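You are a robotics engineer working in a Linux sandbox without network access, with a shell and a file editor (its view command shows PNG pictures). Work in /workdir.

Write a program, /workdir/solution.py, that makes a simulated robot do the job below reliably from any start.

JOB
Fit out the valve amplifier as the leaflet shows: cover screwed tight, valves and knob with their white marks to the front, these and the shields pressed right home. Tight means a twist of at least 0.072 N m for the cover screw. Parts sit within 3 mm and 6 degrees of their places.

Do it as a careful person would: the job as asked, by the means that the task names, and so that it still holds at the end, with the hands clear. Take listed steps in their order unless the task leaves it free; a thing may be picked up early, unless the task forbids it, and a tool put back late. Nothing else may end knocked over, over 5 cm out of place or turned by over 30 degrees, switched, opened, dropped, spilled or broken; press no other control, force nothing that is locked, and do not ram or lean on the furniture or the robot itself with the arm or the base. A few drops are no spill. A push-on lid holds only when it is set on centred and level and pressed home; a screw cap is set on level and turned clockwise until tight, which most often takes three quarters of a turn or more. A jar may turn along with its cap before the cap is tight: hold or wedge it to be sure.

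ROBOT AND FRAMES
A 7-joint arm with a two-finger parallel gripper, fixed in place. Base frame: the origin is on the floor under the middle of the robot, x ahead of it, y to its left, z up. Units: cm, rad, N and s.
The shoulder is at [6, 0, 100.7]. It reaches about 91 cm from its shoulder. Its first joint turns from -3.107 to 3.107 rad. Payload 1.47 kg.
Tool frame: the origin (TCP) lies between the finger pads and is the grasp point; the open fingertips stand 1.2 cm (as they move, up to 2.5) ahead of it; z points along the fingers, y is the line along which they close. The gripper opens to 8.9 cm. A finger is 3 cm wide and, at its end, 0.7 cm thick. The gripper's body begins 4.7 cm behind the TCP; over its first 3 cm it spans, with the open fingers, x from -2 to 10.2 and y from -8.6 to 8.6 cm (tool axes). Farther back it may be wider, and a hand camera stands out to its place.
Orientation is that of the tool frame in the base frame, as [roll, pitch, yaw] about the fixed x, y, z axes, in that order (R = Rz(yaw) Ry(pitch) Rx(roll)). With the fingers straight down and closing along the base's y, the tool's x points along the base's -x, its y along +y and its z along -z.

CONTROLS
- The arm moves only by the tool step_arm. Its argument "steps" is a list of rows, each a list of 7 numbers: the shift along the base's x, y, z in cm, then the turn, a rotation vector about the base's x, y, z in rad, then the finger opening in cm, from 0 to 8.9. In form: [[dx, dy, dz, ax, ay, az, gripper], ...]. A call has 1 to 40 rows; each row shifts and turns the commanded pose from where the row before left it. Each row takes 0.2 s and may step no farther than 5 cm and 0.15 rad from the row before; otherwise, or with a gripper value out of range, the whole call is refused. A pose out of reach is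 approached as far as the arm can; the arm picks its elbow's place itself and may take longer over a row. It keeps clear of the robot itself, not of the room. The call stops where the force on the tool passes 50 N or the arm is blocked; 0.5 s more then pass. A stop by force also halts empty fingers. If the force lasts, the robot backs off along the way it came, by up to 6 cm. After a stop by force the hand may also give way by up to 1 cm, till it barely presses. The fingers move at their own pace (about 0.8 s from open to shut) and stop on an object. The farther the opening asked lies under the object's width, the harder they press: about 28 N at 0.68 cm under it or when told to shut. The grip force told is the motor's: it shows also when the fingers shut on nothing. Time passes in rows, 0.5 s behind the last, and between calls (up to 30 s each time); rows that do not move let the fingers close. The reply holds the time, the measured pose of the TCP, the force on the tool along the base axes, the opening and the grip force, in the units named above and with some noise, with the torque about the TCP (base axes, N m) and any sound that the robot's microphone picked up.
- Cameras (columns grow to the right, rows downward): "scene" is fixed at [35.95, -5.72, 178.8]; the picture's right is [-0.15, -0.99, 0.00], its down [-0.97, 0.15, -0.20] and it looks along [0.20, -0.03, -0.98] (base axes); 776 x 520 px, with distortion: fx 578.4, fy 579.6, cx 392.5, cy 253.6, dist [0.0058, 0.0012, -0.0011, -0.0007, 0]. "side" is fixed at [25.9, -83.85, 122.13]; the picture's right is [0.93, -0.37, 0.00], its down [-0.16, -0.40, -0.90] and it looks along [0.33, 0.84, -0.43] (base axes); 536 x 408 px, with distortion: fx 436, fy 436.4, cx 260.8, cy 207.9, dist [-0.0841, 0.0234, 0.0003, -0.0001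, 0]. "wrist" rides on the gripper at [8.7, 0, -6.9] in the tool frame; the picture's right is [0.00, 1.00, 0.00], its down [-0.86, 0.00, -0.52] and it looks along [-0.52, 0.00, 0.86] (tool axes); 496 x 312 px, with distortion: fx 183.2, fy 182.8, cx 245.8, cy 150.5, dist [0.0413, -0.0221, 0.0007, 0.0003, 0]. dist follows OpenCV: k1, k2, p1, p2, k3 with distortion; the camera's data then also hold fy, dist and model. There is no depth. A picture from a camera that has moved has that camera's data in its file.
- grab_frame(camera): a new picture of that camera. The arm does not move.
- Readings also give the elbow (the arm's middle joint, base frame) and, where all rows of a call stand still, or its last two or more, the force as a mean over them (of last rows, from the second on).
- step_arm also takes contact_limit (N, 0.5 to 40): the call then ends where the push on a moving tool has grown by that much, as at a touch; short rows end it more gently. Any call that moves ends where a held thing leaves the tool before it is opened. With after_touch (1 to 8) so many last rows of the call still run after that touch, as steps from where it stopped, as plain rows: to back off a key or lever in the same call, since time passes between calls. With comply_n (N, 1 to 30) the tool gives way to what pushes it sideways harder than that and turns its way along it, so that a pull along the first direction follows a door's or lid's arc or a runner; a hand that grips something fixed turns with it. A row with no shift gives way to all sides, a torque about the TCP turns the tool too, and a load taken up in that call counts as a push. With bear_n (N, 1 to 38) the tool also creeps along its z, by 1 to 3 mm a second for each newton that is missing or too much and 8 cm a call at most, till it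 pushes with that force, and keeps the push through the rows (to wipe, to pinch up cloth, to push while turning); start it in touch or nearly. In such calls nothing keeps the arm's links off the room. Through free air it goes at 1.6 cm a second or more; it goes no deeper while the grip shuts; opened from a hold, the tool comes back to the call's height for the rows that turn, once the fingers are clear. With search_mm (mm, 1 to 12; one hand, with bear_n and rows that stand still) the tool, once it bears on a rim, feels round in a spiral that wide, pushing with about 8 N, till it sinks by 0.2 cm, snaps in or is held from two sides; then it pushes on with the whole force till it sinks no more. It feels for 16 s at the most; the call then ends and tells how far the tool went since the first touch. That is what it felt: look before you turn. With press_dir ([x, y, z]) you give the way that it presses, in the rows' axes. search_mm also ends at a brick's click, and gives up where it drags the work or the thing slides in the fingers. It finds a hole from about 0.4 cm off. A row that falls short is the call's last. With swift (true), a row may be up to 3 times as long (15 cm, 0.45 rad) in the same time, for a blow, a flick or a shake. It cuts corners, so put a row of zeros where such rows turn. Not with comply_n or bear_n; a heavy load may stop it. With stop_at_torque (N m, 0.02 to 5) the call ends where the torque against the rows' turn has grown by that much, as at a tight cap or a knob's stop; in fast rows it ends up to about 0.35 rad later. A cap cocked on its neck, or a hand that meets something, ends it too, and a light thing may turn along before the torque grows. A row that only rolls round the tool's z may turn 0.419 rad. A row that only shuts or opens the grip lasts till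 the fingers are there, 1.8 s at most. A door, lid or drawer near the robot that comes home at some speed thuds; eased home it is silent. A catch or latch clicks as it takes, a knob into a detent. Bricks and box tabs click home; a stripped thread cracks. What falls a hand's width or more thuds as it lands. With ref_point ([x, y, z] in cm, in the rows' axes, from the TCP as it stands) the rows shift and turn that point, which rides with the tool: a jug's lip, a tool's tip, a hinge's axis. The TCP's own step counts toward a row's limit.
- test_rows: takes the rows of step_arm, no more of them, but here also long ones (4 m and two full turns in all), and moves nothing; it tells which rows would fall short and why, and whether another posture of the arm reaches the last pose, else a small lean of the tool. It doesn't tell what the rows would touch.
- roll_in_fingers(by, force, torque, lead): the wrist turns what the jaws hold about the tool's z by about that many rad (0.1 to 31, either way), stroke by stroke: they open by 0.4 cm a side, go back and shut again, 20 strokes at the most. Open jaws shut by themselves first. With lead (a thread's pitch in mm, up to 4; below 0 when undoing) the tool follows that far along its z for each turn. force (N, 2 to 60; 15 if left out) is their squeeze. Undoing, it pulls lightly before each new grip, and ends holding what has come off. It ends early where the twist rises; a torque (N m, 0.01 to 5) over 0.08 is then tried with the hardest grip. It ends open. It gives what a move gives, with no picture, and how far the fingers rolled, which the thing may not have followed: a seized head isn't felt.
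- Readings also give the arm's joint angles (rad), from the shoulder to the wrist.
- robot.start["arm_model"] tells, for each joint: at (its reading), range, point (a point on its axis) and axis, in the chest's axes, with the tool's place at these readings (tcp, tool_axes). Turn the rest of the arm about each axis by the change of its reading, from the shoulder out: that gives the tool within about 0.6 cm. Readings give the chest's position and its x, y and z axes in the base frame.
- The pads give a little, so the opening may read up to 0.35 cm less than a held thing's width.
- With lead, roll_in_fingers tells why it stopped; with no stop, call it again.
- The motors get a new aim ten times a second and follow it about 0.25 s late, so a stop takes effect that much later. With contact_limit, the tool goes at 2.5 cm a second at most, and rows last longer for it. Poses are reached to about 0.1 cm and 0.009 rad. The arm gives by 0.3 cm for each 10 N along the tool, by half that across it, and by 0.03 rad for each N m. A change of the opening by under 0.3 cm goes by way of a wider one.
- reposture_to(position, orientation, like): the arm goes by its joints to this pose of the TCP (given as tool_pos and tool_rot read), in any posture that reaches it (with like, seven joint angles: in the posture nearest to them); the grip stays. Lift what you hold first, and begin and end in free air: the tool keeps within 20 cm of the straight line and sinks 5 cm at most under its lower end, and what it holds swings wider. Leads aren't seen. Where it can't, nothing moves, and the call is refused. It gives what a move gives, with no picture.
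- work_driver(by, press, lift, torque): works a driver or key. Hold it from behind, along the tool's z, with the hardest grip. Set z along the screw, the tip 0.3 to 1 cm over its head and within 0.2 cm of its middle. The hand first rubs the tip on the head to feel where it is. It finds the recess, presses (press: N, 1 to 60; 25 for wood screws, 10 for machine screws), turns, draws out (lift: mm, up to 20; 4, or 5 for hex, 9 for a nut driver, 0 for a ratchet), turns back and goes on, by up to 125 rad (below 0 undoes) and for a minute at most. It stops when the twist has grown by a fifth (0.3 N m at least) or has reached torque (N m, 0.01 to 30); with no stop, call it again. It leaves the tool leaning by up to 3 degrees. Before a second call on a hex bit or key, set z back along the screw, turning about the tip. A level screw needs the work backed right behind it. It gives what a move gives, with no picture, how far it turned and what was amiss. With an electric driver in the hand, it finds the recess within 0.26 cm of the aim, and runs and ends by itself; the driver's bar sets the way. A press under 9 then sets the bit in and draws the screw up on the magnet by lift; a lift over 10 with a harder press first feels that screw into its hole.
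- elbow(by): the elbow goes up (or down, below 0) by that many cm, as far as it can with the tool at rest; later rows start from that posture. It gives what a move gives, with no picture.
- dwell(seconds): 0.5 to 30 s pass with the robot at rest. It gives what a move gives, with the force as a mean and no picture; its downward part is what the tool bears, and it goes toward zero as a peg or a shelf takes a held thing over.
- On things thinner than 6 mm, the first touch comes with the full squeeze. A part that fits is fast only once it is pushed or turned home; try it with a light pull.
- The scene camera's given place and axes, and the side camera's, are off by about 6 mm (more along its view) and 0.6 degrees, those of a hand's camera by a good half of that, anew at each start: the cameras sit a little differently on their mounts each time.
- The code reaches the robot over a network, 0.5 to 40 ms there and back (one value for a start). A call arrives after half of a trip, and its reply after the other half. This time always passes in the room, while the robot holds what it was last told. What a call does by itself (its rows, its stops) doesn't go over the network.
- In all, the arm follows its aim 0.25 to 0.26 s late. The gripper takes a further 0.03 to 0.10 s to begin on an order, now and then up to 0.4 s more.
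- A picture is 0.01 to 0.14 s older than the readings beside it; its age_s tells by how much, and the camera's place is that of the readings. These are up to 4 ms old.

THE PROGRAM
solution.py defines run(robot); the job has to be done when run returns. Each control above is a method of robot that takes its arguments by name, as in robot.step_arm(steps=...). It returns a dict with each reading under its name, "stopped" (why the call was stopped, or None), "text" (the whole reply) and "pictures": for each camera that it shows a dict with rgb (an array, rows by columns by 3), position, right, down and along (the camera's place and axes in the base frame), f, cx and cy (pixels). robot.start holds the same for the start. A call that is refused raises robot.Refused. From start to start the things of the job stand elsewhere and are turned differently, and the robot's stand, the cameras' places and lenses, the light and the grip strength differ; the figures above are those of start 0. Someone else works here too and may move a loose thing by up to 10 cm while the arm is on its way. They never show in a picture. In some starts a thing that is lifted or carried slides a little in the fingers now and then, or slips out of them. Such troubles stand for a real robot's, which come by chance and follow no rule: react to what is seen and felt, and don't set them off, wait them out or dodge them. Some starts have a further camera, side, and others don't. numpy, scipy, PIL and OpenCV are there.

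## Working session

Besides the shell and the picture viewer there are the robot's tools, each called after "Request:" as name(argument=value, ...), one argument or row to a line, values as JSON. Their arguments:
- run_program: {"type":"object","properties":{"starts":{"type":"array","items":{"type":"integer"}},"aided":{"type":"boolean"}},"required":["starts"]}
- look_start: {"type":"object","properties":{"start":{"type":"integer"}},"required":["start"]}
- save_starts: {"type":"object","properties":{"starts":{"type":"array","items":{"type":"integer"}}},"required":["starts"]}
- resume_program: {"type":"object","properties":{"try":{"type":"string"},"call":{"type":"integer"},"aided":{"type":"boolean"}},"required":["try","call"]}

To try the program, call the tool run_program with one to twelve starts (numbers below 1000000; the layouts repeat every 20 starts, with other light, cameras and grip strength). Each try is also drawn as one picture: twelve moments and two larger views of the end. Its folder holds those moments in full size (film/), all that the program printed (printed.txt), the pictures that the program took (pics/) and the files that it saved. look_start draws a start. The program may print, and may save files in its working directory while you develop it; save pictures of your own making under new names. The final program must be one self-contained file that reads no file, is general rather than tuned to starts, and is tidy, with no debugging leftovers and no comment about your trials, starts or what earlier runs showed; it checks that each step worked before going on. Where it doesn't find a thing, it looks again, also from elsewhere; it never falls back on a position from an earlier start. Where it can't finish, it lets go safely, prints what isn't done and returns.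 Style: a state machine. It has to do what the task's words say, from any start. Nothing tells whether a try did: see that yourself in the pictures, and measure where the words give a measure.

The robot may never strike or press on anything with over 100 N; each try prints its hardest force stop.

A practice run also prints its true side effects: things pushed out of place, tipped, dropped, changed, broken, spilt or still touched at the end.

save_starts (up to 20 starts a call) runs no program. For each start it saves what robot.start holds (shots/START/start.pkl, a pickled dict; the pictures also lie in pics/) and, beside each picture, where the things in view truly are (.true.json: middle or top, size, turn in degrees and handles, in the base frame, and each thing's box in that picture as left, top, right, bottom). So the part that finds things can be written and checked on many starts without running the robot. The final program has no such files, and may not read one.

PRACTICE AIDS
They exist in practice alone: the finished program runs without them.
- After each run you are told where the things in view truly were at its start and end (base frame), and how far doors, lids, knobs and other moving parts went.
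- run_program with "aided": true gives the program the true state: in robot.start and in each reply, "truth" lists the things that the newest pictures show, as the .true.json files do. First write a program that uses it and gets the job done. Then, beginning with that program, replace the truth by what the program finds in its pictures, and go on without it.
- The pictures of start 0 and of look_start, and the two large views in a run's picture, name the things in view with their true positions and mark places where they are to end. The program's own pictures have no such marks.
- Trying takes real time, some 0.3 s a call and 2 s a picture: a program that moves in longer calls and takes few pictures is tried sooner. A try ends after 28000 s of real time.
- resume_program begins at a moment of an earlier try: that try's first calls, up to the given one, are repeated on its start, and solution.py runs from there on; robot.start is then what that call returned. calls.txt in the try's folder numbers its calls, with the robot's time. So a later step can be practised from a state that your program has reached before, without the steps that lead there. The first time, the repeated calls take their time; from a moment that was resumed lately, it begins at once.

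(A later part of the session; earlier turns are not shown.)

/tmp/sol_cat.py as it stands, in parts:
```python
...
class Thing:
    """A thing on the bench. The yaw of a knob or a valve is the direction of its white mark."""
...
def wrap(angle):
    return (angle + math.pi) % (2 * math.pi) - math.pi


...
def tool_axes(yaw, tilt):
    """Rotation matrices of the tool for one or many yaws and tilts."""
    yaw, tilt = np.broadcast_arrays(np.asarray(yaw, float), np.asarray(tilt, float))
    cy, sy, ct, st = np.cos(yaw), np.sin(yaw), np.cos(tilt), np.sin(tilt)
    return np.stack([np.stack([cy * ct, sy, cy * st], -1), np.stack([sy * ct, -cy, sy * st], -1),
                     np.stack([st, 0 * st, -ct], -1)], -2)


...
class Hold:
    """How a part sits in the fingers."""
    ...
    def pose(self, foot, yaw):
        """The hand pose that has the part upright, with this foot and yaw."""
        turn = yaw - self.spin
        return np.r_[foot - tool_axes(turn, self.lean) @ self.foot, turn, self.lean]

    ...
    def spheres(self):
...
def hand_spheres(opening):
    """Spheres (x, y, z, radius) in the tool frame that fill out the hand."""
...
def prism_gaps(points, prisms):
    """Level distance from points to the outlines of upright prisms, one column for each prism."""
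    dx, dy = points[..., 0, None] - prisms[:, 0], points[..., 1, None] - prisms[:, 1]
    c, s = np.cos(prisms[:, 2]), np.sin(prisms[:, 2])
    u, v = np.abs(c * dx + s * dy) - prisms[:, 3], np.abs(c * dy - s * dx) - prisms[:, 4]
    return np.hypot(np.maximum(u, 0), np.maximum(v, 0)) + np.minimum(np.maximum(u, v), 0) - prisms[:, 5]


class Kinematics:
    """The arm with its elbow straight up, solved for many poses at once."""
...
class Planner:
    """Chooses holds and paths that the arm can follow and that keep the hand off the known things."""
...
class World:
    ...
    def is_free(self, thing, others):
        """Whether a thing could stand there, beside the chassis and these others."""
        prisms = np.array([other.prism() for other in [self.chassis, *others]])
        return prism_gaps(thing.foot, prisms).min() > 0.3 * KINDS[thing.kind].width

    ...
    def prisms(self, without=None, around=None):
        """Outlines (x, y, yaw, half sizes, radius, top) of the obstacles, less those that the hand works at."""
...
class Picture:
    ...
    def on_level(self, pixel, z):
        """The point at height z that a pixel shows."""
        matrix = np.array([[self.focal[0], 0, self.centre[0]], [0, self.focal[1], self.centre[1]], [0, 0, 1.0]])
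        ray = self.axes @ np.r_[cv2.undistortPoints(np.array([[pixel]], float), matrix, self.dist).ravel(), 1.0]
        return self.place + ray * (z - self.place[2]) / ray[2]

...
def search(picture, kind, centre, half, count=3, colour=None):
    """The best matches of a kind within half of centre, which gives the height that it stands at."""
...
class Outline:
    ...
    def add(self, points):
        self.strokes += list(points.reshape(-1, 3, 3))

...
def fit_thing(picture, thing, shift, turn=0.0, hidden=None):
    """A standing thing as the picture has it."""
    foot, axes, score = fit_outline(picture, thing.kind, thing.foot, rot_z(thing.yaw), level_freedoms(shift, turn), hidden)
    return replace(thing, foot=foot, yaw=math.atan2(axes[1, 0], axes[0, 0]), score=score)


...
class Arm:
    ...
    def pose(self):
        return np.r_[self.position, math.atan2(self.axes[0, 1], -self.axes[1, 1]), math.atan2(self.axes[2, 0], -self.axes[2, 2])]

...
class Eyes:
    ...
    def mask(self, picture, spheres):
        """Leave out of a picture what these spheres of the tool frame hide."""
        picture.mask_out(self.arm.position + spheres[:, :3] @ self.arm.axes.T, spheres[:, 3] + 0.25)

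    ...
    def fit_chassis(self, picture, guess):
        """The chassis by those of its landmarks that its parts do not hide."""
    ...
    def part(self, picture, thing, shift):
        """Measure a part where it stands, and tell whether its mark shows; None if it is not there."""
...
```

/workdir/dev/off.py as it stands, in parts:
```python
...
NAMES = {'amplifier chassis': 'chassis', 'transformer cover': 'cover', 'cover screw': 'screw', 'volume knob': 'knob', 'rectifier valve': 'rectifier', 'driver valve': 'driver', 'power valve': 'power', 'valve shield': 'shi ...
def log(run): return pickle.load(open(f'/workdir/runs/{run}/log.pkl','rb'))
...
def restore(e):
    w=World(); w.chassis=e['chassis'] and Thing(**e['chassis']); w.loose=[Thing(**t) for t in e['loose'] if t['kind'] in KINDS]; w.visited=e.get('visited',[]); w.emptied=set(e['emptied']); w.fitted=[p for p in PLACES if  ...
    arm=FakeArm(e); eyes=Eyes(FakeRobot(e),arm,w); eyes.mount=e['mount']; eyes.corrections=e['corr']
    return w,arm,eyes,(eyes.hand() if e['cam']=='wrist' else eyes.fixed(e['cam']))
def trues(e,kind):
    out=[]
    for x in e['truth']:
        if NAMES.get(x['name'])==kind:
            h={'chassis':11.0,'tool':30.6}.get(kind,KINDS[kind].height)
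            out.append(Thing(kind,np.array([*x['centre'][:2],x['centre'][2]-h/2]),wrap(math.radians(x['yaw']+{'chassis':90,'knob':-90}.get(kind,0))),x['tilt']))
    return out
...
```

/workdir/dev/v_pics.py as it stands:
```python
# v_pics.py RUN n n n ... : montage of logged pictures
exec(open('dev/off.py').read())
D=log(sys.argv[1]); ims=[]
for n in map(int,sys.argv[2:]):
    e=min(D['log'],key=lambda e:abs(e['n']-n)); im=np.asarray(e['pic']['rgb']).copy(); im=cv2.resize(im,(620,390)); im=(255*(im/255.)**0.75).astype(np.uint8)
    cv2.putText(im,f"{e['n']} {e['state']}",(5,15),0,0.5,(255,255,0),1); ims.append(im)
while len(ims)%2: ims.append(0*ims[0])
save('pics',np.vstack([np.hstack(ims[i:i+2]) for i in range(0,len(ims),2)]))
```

```bash
cd /workdir; cut -c1-420 runs/037_start14/trace.txt; ls runs/037_start14/pics
```

```text
      #116 step_arm {'contact_limit': 3.0} t=213.5 p=[73.66, -35.03, 97.69] F=[0.9, 0.3, -2.1] gap=4.18 gf=27.1 ['stopped in row 12: the force on the tool changed by as much as was asked; the commanded po']
peck (-0.2, 0.1) [-0.08  0.15] 5.73 [0.9, 0.3, -2.1]
      #117 step_arm {'bear_n': 5.0, 'search_mm': 5} t=220.2 p=[73.68, -34.88, 92.31] F=[0.45, 0.45, -1.27] gap=4.18 gf=27.2 ['the tool went since the first touch: [0.07, 0.13, -5.37]', 'stopped in row 4: it sank and bears again, or is held from two sides; the commanded pose i']
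  search t=220.2 p=[73.68, -34.88, 92.31] F=[0.45, 0.45, -1.27] gap=4.18 ['the tool went since the first touch: [0.07, 0.13, -5.37]', 'stopped in row 4: it sank and bears again, or is held from t']
   ['the tool went since the first touch: [0.07, 0.13, -5.37]', 'stopped in row 4: it sank and bears again, or is held from two sides; the commanded pose is now the measured one'] [-0.44 -0.07] 0.32 6.7
   [('driver', [74.8, -34.6, 88.9], -75.0, 2), (' block', [74.6, -34.8, 76.5], -76.0, 0)]
      #121 step_arm {'contact_limit': 3.0} t=226.9 p=[74.07, -35.04, 98.72] F=[-0.6, -1.0, -1.3] gap=4.18 gf=26.8 ['stopped in row 5: the force on the tool changed by as much as was asked; the commanded pos']
peck (0.2, 0.1) [0.22 0.03] 6.75 [-0.6, -1.0, -1.3]
      #122 step_arm {'bear_n': 5.0, 'search_mm': 5} t=236.2 p=[73.86, -35.05, 92.29] F=[-0.24, -0.23, -1.03] gap=4.18 gf=26.9 ['the tool went since the first touch: [-0.21, -0.02, -6.38]', 'stopped in row 4: it sank and bears again, or is held from two sides; the commanded pose i']
  search t=236.2 p=[73.86, -35.05, 92.29] F=[-0.24, -0.23, -1.03] gap=4.18 ['the tool went since the first touch: [-0.21, -0.02, -6.38]', 'stopped in row 4: it sank and bears again, or is held from t']
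   ['the tool went since the first touch: [-0.21, -0.02, -6.38]', 'stopped in row 4: it sank and bears again, or is held from two sides; the commanded pose is now the measured one'] [-0.36  0.16] 0.3 9.3
   [('driver', [75.0, -34.7, 88.9], -76.0, 2), (' block', [74.7, -34.7, 76.5], -76.0, 0)]
      #126 step_arm {'contact_limit': 3.0} t=242.7 p=[73.88, -35.41, 98.68] F=[-0.2, 0.1, -1.1] gap=4.18 gf=26.9 ['stopped in row 5: the force on the tool changed by as much as was asked; the commanded pos']
peck (0.0, -0.25) [ 0.05 -0.33] 6.71 [-0.2, 0.1, -1.1]
      #127 step_arm {'bear_n': 5.0, 'search_mm': 5} t=250.7 p=[73.92, -35.34, 92.29] F=[-0.35, -0.05, -1.35] gap=4.18 gf=26.9 ['the tool went since the first touch: [0.07, 0.09, -6.38]', 'stopped in row 4: it sank and bears again, or is held from two sides; the commanded pose i']
  search t=250.7 p=[73.92, -35.34, 92.29] F=[-0.35, -0.05, -1.35] gap=4.18 ['the tool went since the first touch: [0.07, 0.09, -6.38]', 'stopped in row 4: it sank and bears again, or is held from t']
   ['the tool went since the first touch: [0.07, 0.09, -6.38]', 'stopped in row 4: it sank and bears again, or is held from two sides; the commanded pose is now the measured one'] [-0.32  0.11] 0.31 8.0
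   [('driver', [75.1, -35.0, 88.9], -75.0, 2), (' block', [74.7, -34.8, 76.5], -76.0, 0)]
      #135 step_arm {'contact_limit': 3.0} t=260.3 p=[74.3, -35.16, 98.69] F=[0.6, -0.3, -1.8] gap=4.18 gf=27.0 ['stopped in row 4: the force on the tool changed by as much as was asked; the commanded pos']
peck (0.45, 0.0) [0.47 0.01] 6.72 [0.6, -0.3, -1.8]
      #136 step_arm {'bear_n': 5.0, 'search_mm': 5} t=269.8 p=[74.0, -35.29, 92.3] F=[-0.26, -0.19, -0.87] gap=4.18 gf=26.9 ['the tool went since the first touch: [-0.29, -0.13, -6.39]', 'stopped in row 4: it sank and bears again, or is held from two sides; the commanded pose i']
  search t=269.8 p=[74.0, -35.29, 92.3] F=[-0.26, -0.19, -0.87] gap=4.18 ['the tool went since the first touch: [-0.29, -0.13, -6.39]', 'stopped in row 4: it sank and bears again, or is held from t']
   ['the tool went since the first touch: [-0.29, -0.13, -6.39]', 'stopped in row 4: it sank and bears again, or is held from two sides; the commanded pose is now the measured one'] [-0.14  0.06] 0.32 9.5
   [('driver', [75.1, -34.9, 88.9], -76.0, 2), (' block', [74.9, -34.8, 76.5], -76.0, 0)]
136_wrist.json
136_wrist.png
138_wrist.json
138_wrist.png
139_side.json
139_side.png
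145_scene.json
145_scene.png
151_scene.json
151_scene.png
157_scene.json
157_scene.png
167_scene.json
167_scene.png
```

```bash
cd /workdir; cat > dev/t_sh.py <<'E'
# scores of true and false shields in logged pictures
exec(open('dev/off.py').read())
rows=[]
for run in sorted(os.listdir('runs')):
    if run[:3] not in sys.argv[1:]: continue
    D=log(run); k=0
    for e in D['log']:
        if not(e['state'] in('survey','sweep') or e['state'] in('locate','approach') and e['step'] and 'shield' in e['step'][1]) or not e['chassis']: continue
        k+=1
        if k>9: break
        w,arm,eyes,P=restore(e); T=[t for t in trues(e,'shield') if t.foot[2]<74 and t.score<5]
        c=w.chassis.foot if e['cam']=='scene' else P.on_level(P.centre,w.bench); c=np.r_[c[:2],w.bench]
        if e['cam']=='wrist' and T: c=np.r_[min(T,key=lambda t:math.dist(t.foot,c)).foot[:2],w.bench]
        for g in search(P,'shield',c,55. if e['cam']=='scene' else 17.,5):
            if g.score<0.2 or not w.is_free(g,[]): continue
            f=fit_thing(P,g,0.8); true=any(math.dist(f.foot[:2],t.foot[:2])<1.2 for t in T)
            rows.append((run,e['n'],e['state'],e['cam'],true,g.score,f.score,f.foot))
pickle.dump(rows,open('dev/sh.pkl','wb'))
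for cam,st in (('scene',None),('wrist','locate'),('wrist','approach'),('wrist','sweep')):
    for true in (True,False):
        R=np.array([r[5:7] for r in rows if r[3]==cam and st in(None,r[2]) and r[4]==true])
        if len(R): print(cam,st,true,len(R),'template',np.percentile(R[:,0],[0,5,50,95,100]),'edges',np.percentile(R[:,1],[0,5,50,95,100]),'sum',np.percentile(R.sum(1),[0,5,50,95,100]))
E
time python3 dev/t_sh.py 035 036
```

```text
scene None True 34 template [0.75 0.81 0.88 0.94 0.94] edges [0.58 0.66 0.74 0.79 0.8 ] sum [1.33 1.49 1.61 1.7  1.74]
scene None False 58 template [0.36 0.37 0.39 0.43 0.44] edges [0.28 0.37 0.43 0.53 0.56] sum [0.66 0.74 0.81 0.94 0.99]
wrist locate True 50 template [0.62 0.68 0.8  0.89 0.91] edges [0.52 0.53 0.64 0.76 0.86] sum [1.14 1.28 1.46 1.62 1.71]
wrist locate False 51 template [0.26 0.27 0.31 0.36 0.39] edges [0.1  0.15 0.24 0.42 0.51] sum [0.39 0.46 0.57 0.76 0.87]
wrist approach True 48 template [0.37 0.42 0.62 0.81 0.85] edges [0.45 0.47 0.57 0.72 0.76] sum [0.82 0.91 1.19 1.46 1.52]
wrist approach False 67 template [0.25 0.26 0.3  0.35 0.38] edges [0.07 0.11 0.19 0.33 0.38] sum [0.35 0.41 0.48 0.66 0.69]
wrist sweep True 14 template [0.43 0.47 0.71 0.92 0.93] edges [0.58 0.58 0.68 0.75 0.78] sum [1.04 1.06 1.42 1.66 1.7 ]
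wrist sweep False 26 template [0.26 0.27 0.3  0.33 0.35] edges [0.22 0.24 0.36 0.47 0.48] sum [0.5  0.51 0.66 0.77 0.79]
real	0m7.220s
user	0m6.589s
sys	0m0.577s
```

```bash
cd /workdir; grep -v "^      #.* foot" runs/036_start12/trace.txt | awk '/locate knob/{f=1} f' | head -50 | cut -c1-200
```

```text
#325 t=510.0 locate knob
    knob [ 69.86 -28.49  73.05] s=0.80 err [ 0.06 -0.09  0.05] yaw -0.2 tilt 0
   hold [-0.9   0.    2.85] lean 0.0 spin 100.0
#328 t=513.6 approach knob
    knob [ 69.77 -28.4   73.05] s=0.81 err [-0.03  0.    0.05] yaw 0.2 tilt 0
#330 t=519.6 grasp knob
      #332 step_arm {'contact_limit': 4.0} t=524.4 p=[69.28, -27.66, 77.46] F=[-1.0, -0.7, 1.3] gap=4.15 gf=0.1 ['stopped in row 17: the force on the tool changed by as much as was asked; the commande
grasp: the hand touched something on its way to the knob
#332 t=524.4 recover knob
#335 t=530.6 locate knob
    knob [ 69.78 -28.36  73.05] s=0.83 err [-0.02  0.04  0.05] yaw -1.4 tilt 0
   hold [-0.9   0.    2.85] lean 0.0 spin 100.0
#338 t=532.6 approach knob
    knob [ 69.69 -28.34  73.05] s=0.80 err [-0.11  0.06  0.05] yaw 0.7 tilt 0
#340 t=535.2 grasp knob
      #342 step_arm {'contact_limit': 4.0} t=540.1 p=[69.09, -27.56, 77.49] F=[0.3, -0.3, 0.4] gap=4.18 gf=0.2 ['stopped in row 17: the force on the tool changed by as much as was asked; the commanded
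grasp: the hand touched something on its way to the knob
#342 t=540.1 recover knob
#345 t=546.4 survey knob
    [('stand', [78.1, -37.5], 0.66), ('other stand', [67.5, 38.5], 0.65), ('rack', [57.2, 17.0], np.float64(0.71)), ('shield', [50.4, -27.3], 0.73), ('shield', [51.5, -34.5], 0.7), ('block', [59.7, -4
#347 t=550.2 sweep knob
    [('stand', [78.1, -37.5], 0.66), ('other stand', [67.5, 38.5], 0.65), ('rack', [57.2, 17.0], np.float64(0.71)), ('shield', [50.4, -27.3], 0.73), ('shield', [51.5, -34.5], 0.7), ('block', [59.7, -4
#347 t=550.2 locate knob
    knob [ 69.89 -28.35  73.05] s=0.82 err [0.09 0.05 0.05] yaw 3.7 tilt 0
   hold [-0.9   0.    2.85] lean 0.0 spin 150.0
#349 t=557.5 approach knob
    knob [ 69.75 -28.35  73.05] s=0.80 err [-0.05  0.05  0.05] yaw -0.7 tilt 0
#351 t=561.2 grasp knob
   hold [-0.87 -0.    2.95] lean 0.0 spin 150.0
#357 t=569.2 carry knob
      #358 step_arm {} t=571.5 p=[67.14, -22.92, 91.1] F=[1.4, -0.3, 1.0] gap=1.84 gf=0.6 ['stopped in row 9: the held thing left the tool; the commanded pose is now the measured one']
carry: the arm was stopped on its way: stopped in row 9: the held thing left the tool; the commanded pose is now the measured one
#358 t=571.5 recover knob
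recover: the knob is not in the fingers
#358 t=571.5 recover knob
      #359 step_arm {} t=572.4 p=[67.23, -22.95, 91.12] F=[0.13, 0.09, -0.09] gap=3.24 gf=0.0 ['heard: thud']
#360 t=573.4 survey knob
    [('stand', [78.1, -37.5], 0.66), ('other stand', [67.4, 38.5], 0.65), ('rack', [57.2, 17.0], np.float64(0.71)), ('shield', [50.6, -27.3], 0.74), ('shield', [51.5, -34.5], 0.72), ('block', [59.7, -
#362 t=577.9 sweep knob
    [('stand', [78.1, -37.7], 0.64), ('other stand', [67.4, 38.5], 0.65), ('rack', [57.2, 16.7], np.float64(0.65)), ('shield', [51.3, -34.5], 0.73), ('shield', [50.3, -27.3], 0.78), ('block', [59.7, -
#386 t=614.6 locate knob
locate: no knob is found
#386 t=614.6 recover knob
#388 t=617.6 locate knob
locate: no knob is found
#388 t=617.6 recover knob
#390 t=619.0 survey knob
    [('stand', [78.1, -37.5], 0.66), ('other stand', [67.4, 38.5], 0.65), ('rack', [57.2, 17.0], np.float64(0.71)), ('shield', [50.6, -27.3], 0.74), ('shield', [51.5, -34.5], 0.71), ('block', [59.7, -
#393 t=626.8 sweep knob
    [('stand', [78.0, -37.6], 0.69), ('other stand', [67.3, 38.4], 0.72), ('rack', [57.3, 16.6], np.float64(0.65)), ('shield', [51.1, -34.4], 0.66), ('shield', [50.1, -27.2], 0.72), ('block', [59.6, -
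```

```bash
cd /workdir; cat > /tmp/v.py <<'E'
exec(open('dev/off.py').read())
D=log('036_start12'); e=[e for e in D['log'] if e['n']==330][0]
w,arm,eyes,P=restore(e); kin=Kinematics(D['start']); pl=Planner(kin,w)
h=Hold(**e['hold']); part=Thing(**e['part']); g=h.pose(part.foot,part.yaw); print(g, w.chassis)
g[2]=77.46
sp=hand_spheres(4.2); C=g[:3]+sp[:,:3]@tool_axes(*g[3:]).T
pr=w.prisms(without=part); aside,above=prism_gaps(C,pr),C[:,2,None]-pr[:,6]
gaps=np.hypot(np.maximum(aside,0),np.maximum(above,0))+np.minimum(np.maximum(aside,above),0)-sp[:,3,None]
for k in np.argsort(gaps.ravel())[:6]:
    i,j=divmod(k,len(pr)); print(sp[i],pr[j],gaps[i,j].round(2))
print([(x['name'],x['centre'],x['yaw']) for x in e['truth']])
E
python3 /tmp/v.py; python3 dev/v_pics.py 036_start12 328 330 347 351
```

```text
[ 69.42 -27.71  75.9   -4.19   0.  ] Thing(kind='chassis', foot=array([60.96, -3.64, 73.05]), yaw=0.31112810933733565, score=0.5012649893760681, hole=None)
[ 9.3  0.  -8.   2.1] [ 70.86 -12.85   0.31   3.     3.     0.    84.05] 3.21
[-1.    2.45  1.9   0.5 ] [  0.     0.     0.     0.     0.   500.    71.55] 3.51
[-1.   -2.45  1.9   0.5 ] [  0.     0.     0.     0.     0.   500.    71.55] 3.51
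[1.   2.45 1.9  0.5 ] [  0.     0.     0.     0.     0.   500.    71.55] 3.51
[ 1.   -2.45  1.9   0.5 ] [  0.     0.     0.     0.     0.   500.    71.55] 3.51
[-4.2  0.  -9.4  2. ] [ 78.03 -37.75  -1.57   1.7    1.7    0.4   95.65] 4.34Traceback (most recent call last):
  File "/tmp/v.py", line 11, in <module>
    print([(x['name'],x['centre'],x['yaw']) for x in e['truth']])
                                  ~^^^^^^^
KeyError: 'yaw'
```

View /workdir/v/pics.png

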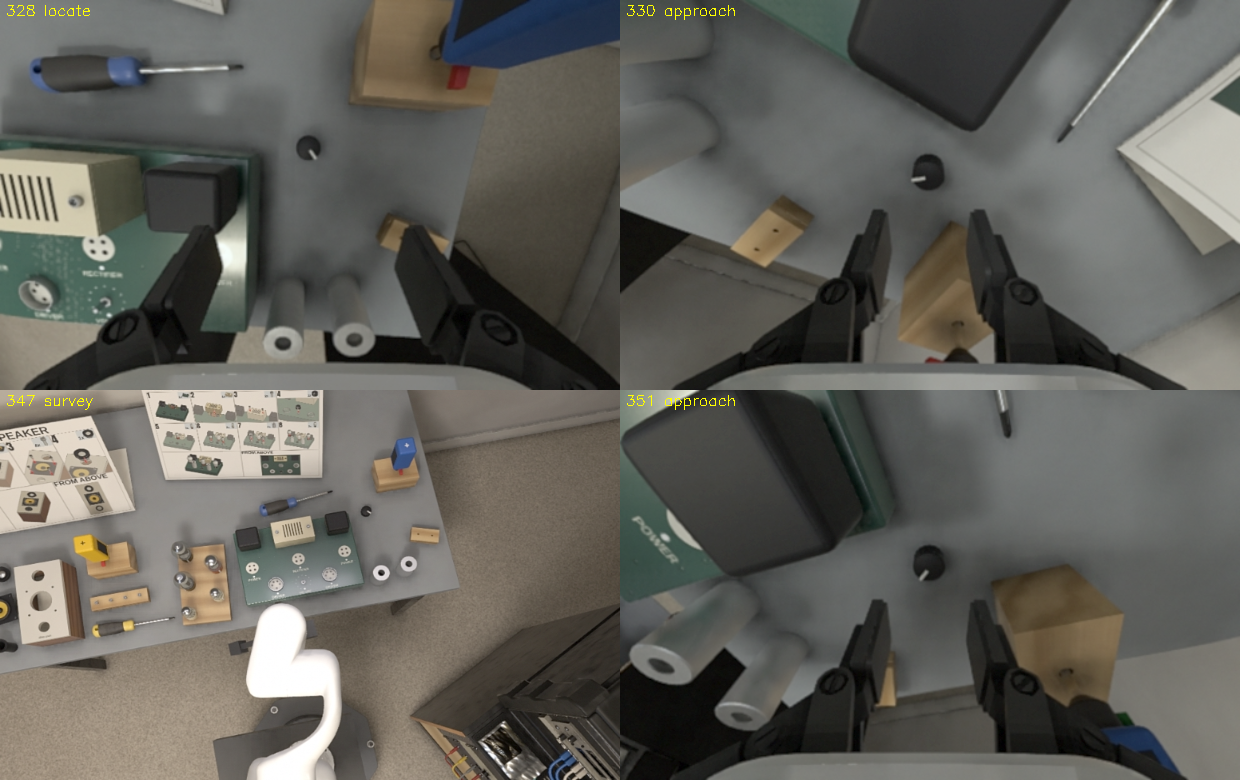

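```bash
cd /workdir; cat > /tmp/v.py <<'E'
exec(open('dev/off.py').read())
for run in sorted(os.listdir('runs')):
    if run[:3] not in('035','036'): continue
    D=log(run); last=None; prev=None
    for e in D['log']:
        c=e['chassis']
        if c and last is not None and prev['state'] not in('calibrate',) and (math.dist(c['foot'],last['foot'])>1e-6):
            t=trues(prev,'chassis') or trues(e,'chassis')
            print(run,prev['n'],prev['state'],prev['cam'],last['foot'],'->',c['foot'],round(c['yaw']-last['yaw'],3),'s',round(c['score'],2),'true',t and t[0].foot)
        last=c; prev=e
E
python3 /tmp/v.py
```

```text
036_start12 267 recover wrist [58.77 -8.04 73.05] -> [60.96 -3.64 73.05] 0.309 s 0.5 true [58.8 -8.  73. ]
036_start12 347 survey scene [60.96 -3.64 73.05] -> [58.77 -8.03 73.05] -0.308 s 0.67 true [58.8 -8.  73. ]
```

```bash
cd /workdir; cat > dev/t_ch.py <<'E'
exec(open('dev/off.py').read())
rows=[]
for run in sorted(os.listdir('runs')):
    if run[:3] not in sys.argv[1:]: continue
    D=log(run); seen=set(); first=None
    for e in D['log']:
        if e['state']=='locate' and first is None: first=e['chassis']
        if e['state'] not in('carry','recover','survey') or first is None: continue
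        key=(e['state'],e['step'])
        if key in seen: continue
        seen.add(key); e['chassis']=first
        w,arm,eyes,P=restore(e)
        if e['holding'] and e['cam']=='wrist': eyes.mask(P,Hold(**e['hold']).spheres())
        t=eyes.fit_chassis(P,w.chassis)
        F=[eyes.fit_chassis(P,g) for g in search(P,'chassis',w.chassis.foot,14.,4) if abs(wrap(g.yaw-w.chassis.yaw))<1]
        bad=[f.score for f in F if math.dist(f.foot,w.chassis.foot)>1 or abs(wrap(f.yaw-w.chassis.yaw))>.06]
        good=[f.score for f in F if math.dist(f.foot,w.chassis.foot)<1 and abs(wrap(f.yaw-w.chassis.yaw))<.06]
        rows.append((run,e['n'],e['state'],e['step'][1],t.score,max(bad or [0]),max(good or [0]),math.dist(t.foot,w.chassis.foot)))
for k in sorted({(r[2],r[3]) for r in rows}):
    R=np.array([r[4:] for r in rows if (r[2],r[3])==k]); print(k,len(R),'true',np.percentile(R[:,0],[0,20,50]),'false',np.percentile(R[:,1],[50,100]),'found',round((R[:,2]>0).mean(),2),'off',R[:,3].max().round(2))
E
time python3 dev/t_ch.py 035 036
```

```text
('carry', 'cover') 20 true [0.62 0.73 0.75] false [0.   0.39] found 0.0 off 0.1
('carry', 'knob') 17 true [0.7  0.79 0.8 ] false [0.23 0.46] found 0.35 off 0.09
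('carry', 'left driver valve') 16 true [0.   0.84 0.85] false [0.24 0.53] found 0.31 off 0.09
('carry', 'left power valve') 10 true [0. 0. 0.] false [0. 0.] found 0.0 off 0.0
('carry', 'left screw') 38 true [0.   0.   0.69] false [0.35 0.56] found 0.13 off 0.09
('carry', 'left shield') 10 true [0.7  0.75 0.77] false [0.   0.34] found 0.0 off 0.14
('carry', 'rectifier') 17 true [0.77 0.8  0.82] false [0.23 0.26] found 1.0 off 0.07
('carry', 'right driver valve') 17 true [0.75 0.81 0.83] false [0.3  0.58] found 0.06 off 0.13
('carry', 'right power valve') 10 true [0. 0. 0.] false [0.31 0.41] found 0.0 off 0.14
('carry', 'right screw') 38 true [0.   0.   0.69] false [0.39 0.59] found 0.16 off 0.12
('carry', 'right shield') 12 true [0.7  0.73 0.74] false [0.39 0.55] found 0.5 off 0.12
('recover', 'left driver valve') 6 true [0.78 0.78 0.8 ] false [0.28 0.58] found 0.5 off 0.11
('recover', 'screwdriver') 2 true [0.   0.14 0.35] false [0.27 0.55] found 0.0 off 0.15
('survey', 'cover') 2 true [0.7  0.71 0.74] false [0. 0.] found 1.0 off 0.0
('survey', 'knob') 1 true [0.67 0.67 0.67] false [0. 0.] found 1.0 off 0.02
('survey', 'left driver valve') 2 true [0.73 0.74 0.75] false [0.31 0.31] found 1.0 off 0.03
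('survey', 'left shield') 2 true [0.71 0.72 0.74] false [0.14 0.28] found 1.0 off 0.03
('survey', 'right screw') 3 true [0.69 0.72 0.77] false [0.3 0.3] found 1.0 off 0.01
('survey', 'right shield') 3 true [0.7  0.71 0.72] false [0.28 0.4 ] found 1.0 off 0.02
real	3m19.132s
user	3m17.438s
sys	0m17.846s
```

```bash
cd /workdir; cat > dev/moved.py <<'E'
exec(open('dev/off.py').read())
for run in sorted(os.listdir('runs')):
    if run[:3] not in sys.argv[1:]: continue
    D=log(run); last={}; out=[]
    for x in D['start'].get('truth',[]): last.setdefault(x['name'],[]).append(np.array(x['centre']))
    for e in D['log']:
        for x in e['truth']:
            c=np.array(x['centre']); L=last.setdefault(x['name'],[])
            d=min([math.dist(c,p) for p in L] or [0])
            if d>0.8 and any(abs(c[2]-p[2])<0.15 and math.dist(c,p)<12 for p in L) and not (e['holding'] and NAMES.get(x['name'])==e['hold']['kind']): out.append(f"#{e['n']} {e['state']} {e['step'] and e['step'][1]}: {x['name']} {d:.1f}")
            if d>0.8 or not L: L.append(c)
    print(run,out[:5])
E
python3 dev/moved.py 035 036 | cut -c1-260
```

```text
035_start0 ['#89 check left screw: cover screw 3.0', '#117 carry left screw: way bar (green end pushed in: it drives in; red: o 7.7', '#117 carry left screw: electric cross screwdriver shaft 7.7']
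035_start10 ['#77 check left screw: cover screw 3.1']
035_start11 ['#7 calibrate cover: cover screw 3.5', '#81 check left screw: cover screw 3.0', '#224 locate right driver valve: woofer screw 3.6']
035_start13 ['#87 check left screw: cover screw 3.1', '#112 carry left screw: way bar (green end pushed in: it drives in; red: o 7.7', '#112 carry left screw: electric cross screwdriver shaft 7.6', '#168 locate rectifier: woofer screw 3.5', '#216 grasp right d
035_start2 ['#75 check left screw: cover screw 3.1', '#171 grasp rectifier: woofer screw 3.6']
035_start3 ['#28 survey cover: woofer screw 3.6', '#104 check left screw: cover screw 2.8', '#131 carry left screw: way bar (green end pushed in: it drives in; red: o 7.9', '#131 carry left screw: electric cross screwdriver shaft 7.9', '#498 sweep left shield:
035_start4 ['#75 check left screw: cover screw 3.2', '#143 carry left screw: electric cross screwdriver shaft 7.4', '#250 grasp rectifier: woofer screw 3.6']
035_start8 ['#81 check left screw: cover screw 3.1', '#109 carry left screw: way bar (green end pushed in: it drives in; red: o 7.7', '#109 carry left screw: electric cross screwdriver shaft 7.8', '#143 locate knob: volume knob 9.9', '#178 locate rectifier: wo
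036_start1 ['#2 survey cover: woofer screw 3.6', '#91 check left screw: cover screw 3.1']
036_start10 ['#80 check left screw: cover screw 3.0']
036_start12 ['#6 calibrate cover: cover screw 3.6', '#24 survey cover: woofer screw 3.6', '#91 check left screw: cover screw 3.1', '#117 carry left screw: way bar (green end pushed in: it drives in; red: o 8.0', '#223 put_back screwdriver: way bar (green end p
036_start14 ['#2 survey cover: woofer screw 3.6', '#75 check left screw: cover screw 3.1', '#99 carry left screw: way bar (green end pushed in: it drives in; red: o 7.7', '#99 carry left screw: electric cross screwdriver shaft 7.8', '#215 put_back screwdriver:
036_start15 ['#74 check left screw: cover screw 3.0']
036_start16 ['#16 grasp cover: transformer cover 6.9', '#90 check left screw: cover screw 2.8', '#118 carry left screw: way bar (green end pushed in: it drives in; red: o 8.1', '#118 carry left screw: electric cross screwdriver shaft 8.1']
036_start17 ['#69 check left screw: cover screw 3.0', '#95 carry left screw: way bar (green end pushed in: it drives in; red: o 7.7', '#175 grasp rectifier: woofer screw 3.6']
036_start18 ['#75 check left screw: cover screw 2.9', '#205 locate right driver valve: woofer screw 3.6']
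036_start5 ['#82 check left screw: cover screw 3.0']
036_start6 ['#2 survey cover: woofer screw 3.6', '#74 check left screw: cover screw 3.3', '#104 carry left screw: way bar (green end pushed in: it drives in; red: o 7.6', '#104 carry left screw: electric cross screwdriver shaft 7.6']
036_start7 ['#71 check left screw: cover screw 3.1', '#99 carry left screw: way bar (green end pushed in: it drives in; red: o 7.6', '#99 carry left screw: electric cross screwdriver shaft 7.5']
036_start9 ['#7 calibrate cover: cover screw 3.5', '#76 check left screw: cover screw 3.0', '#103 survey right screw: woofer screw 3.6', '#127 carry left screw: way bar (green end pushed in: it drives in; red: o 7.7']
```

```bash
cd /workdir; for r in 035_start3 036_start7 036_start12; do echo == $r; grep -v "^      #.* foot" runs/$r/trace.txt | grep -B5 -A1 "#.*step_arm.*left the tool" | cut -c1-150; done; sed -n 355,361p runs/036_start12/calls.txt | cut -c1-200
```

```text
== 035_start3
#13 t=38.1 approach cover
    cover [ 53.93 -26.79  73.  ] s=0.83 err [ 0.03  0.01 -0.  ] yaw -0.5 tilt 0
#15 t=44.9 grasp cover
   hold [0.05 0.   4.21] lean 0.0 spin -180.0
#23 t=54.6 carry cover
      #24 step_arm {} t=57.0 p=[57.79, -17.66, 93.02] F=[1.2, 0.7, -0.8] gap=4.59 gf=0.0 ['heard: thud', 'stopped in row 10: the held thing left the t
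carry: the arm was stopped on its way: stopped in row 10: the held thing left the tool; the commanded pose is now the measured one
--
#336 t=514.9 approach right shield
    shield [ 47.43 -37.12  73.  ] s=0.52 err [-0.07 -0.02 -0.05] yaw 0.0 tilt 0
#339 t=525.5 grasp right shield
   hold [0.09 0.   7.03] lean 0.0 spin -180.0
#344 t=532.1 carry right shield
      #345 step_arm {} t=535.8 p=[49.47, -26.66, 98.2] F=[-0.3, -0.2, -0.5] gap=3.16 gf=0.1 ['heard: thud', 'stopped in row 16: the held thing left th
carry: the arm was stopped on its way: stopped in row 16: the held thing left the tool; the commanded pose is now the measured one
== 036_start7
#309 t=484.0 approach right shield
    shield [ 56.51 -25.97  73.13] s=0.52 err [0.01 0.03 0.08] yaw 0.0 tilt 0
#311 t=486.8 grasp right shield
   hold [ 0.07 -0.    7.03] lean 0.0 spin 140.0
#316 t=492.7 carry right shield
      #317 step_arm {} t=496.0 p=[56.22, -20.04, 98.55] F=[0.5, -0.3, -0.3] gap=3.2 gf=0.1 ['heard: thud, thud', 'stopped in row 14: the held thing le
carry: the arm was stopped on its way: stopped in row 14: the held thing left the tool; the commanded pose is now the measured one
== 036_start12
#10 t=35.0 approach cover
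    cover [ 59.74 -31.    73.05] s=0.81 err [-0.06 -0.    0.05] yaw -0.3 tilt 0
#12 t=38.0 grasp cover
   hold [-0.96  0.    4.23] lean 0.0 spin 0.0
#18 t=46.3 carry cover
      #19 step_arm {} t=49.1 p=[61.24, -26.74, 93.18] F=[0.8, 0.1, -0.8] gap=4.59 gf=0.0 ['heard: thud', 'stopped in row 11: the held thing left the t
carry: the arm was stopped on its way: stopped in row 11: the held thing left the tool; the commanded pose is now the measured one
--
#349 t=557.5 approach knob
    knob [ 69.75 -28.35  73.05] s=0.80 err [-0.05  0.05  0.05] yaw -0.7 tilt 0
#351 t=561.2 grasp knob
   hold [-0.87 -0.    2.95] lean 0.0 spin 150.0
#357 t=569.2 carry knob
      #358 step_arm {} t=571.5 p=[67.14, -22.92, 91.1] F=[1.4, -0.3, 1.0] gap=1.84 gf=0.6 ['stopped in row 9: the held thing left the tool; the comman
carry: the arm was stopped on its way: stopped in row 9: the held thing left the tool; the commanded pose is now the measured one
355 568.2 s step_arm
356 568.2 s grab_frame
357 569.2 s step_arm
358 571.5 s step_arm
359 572.4 s step_arm
360 573.4 s step_arm
361 577.9 s step_arm
```

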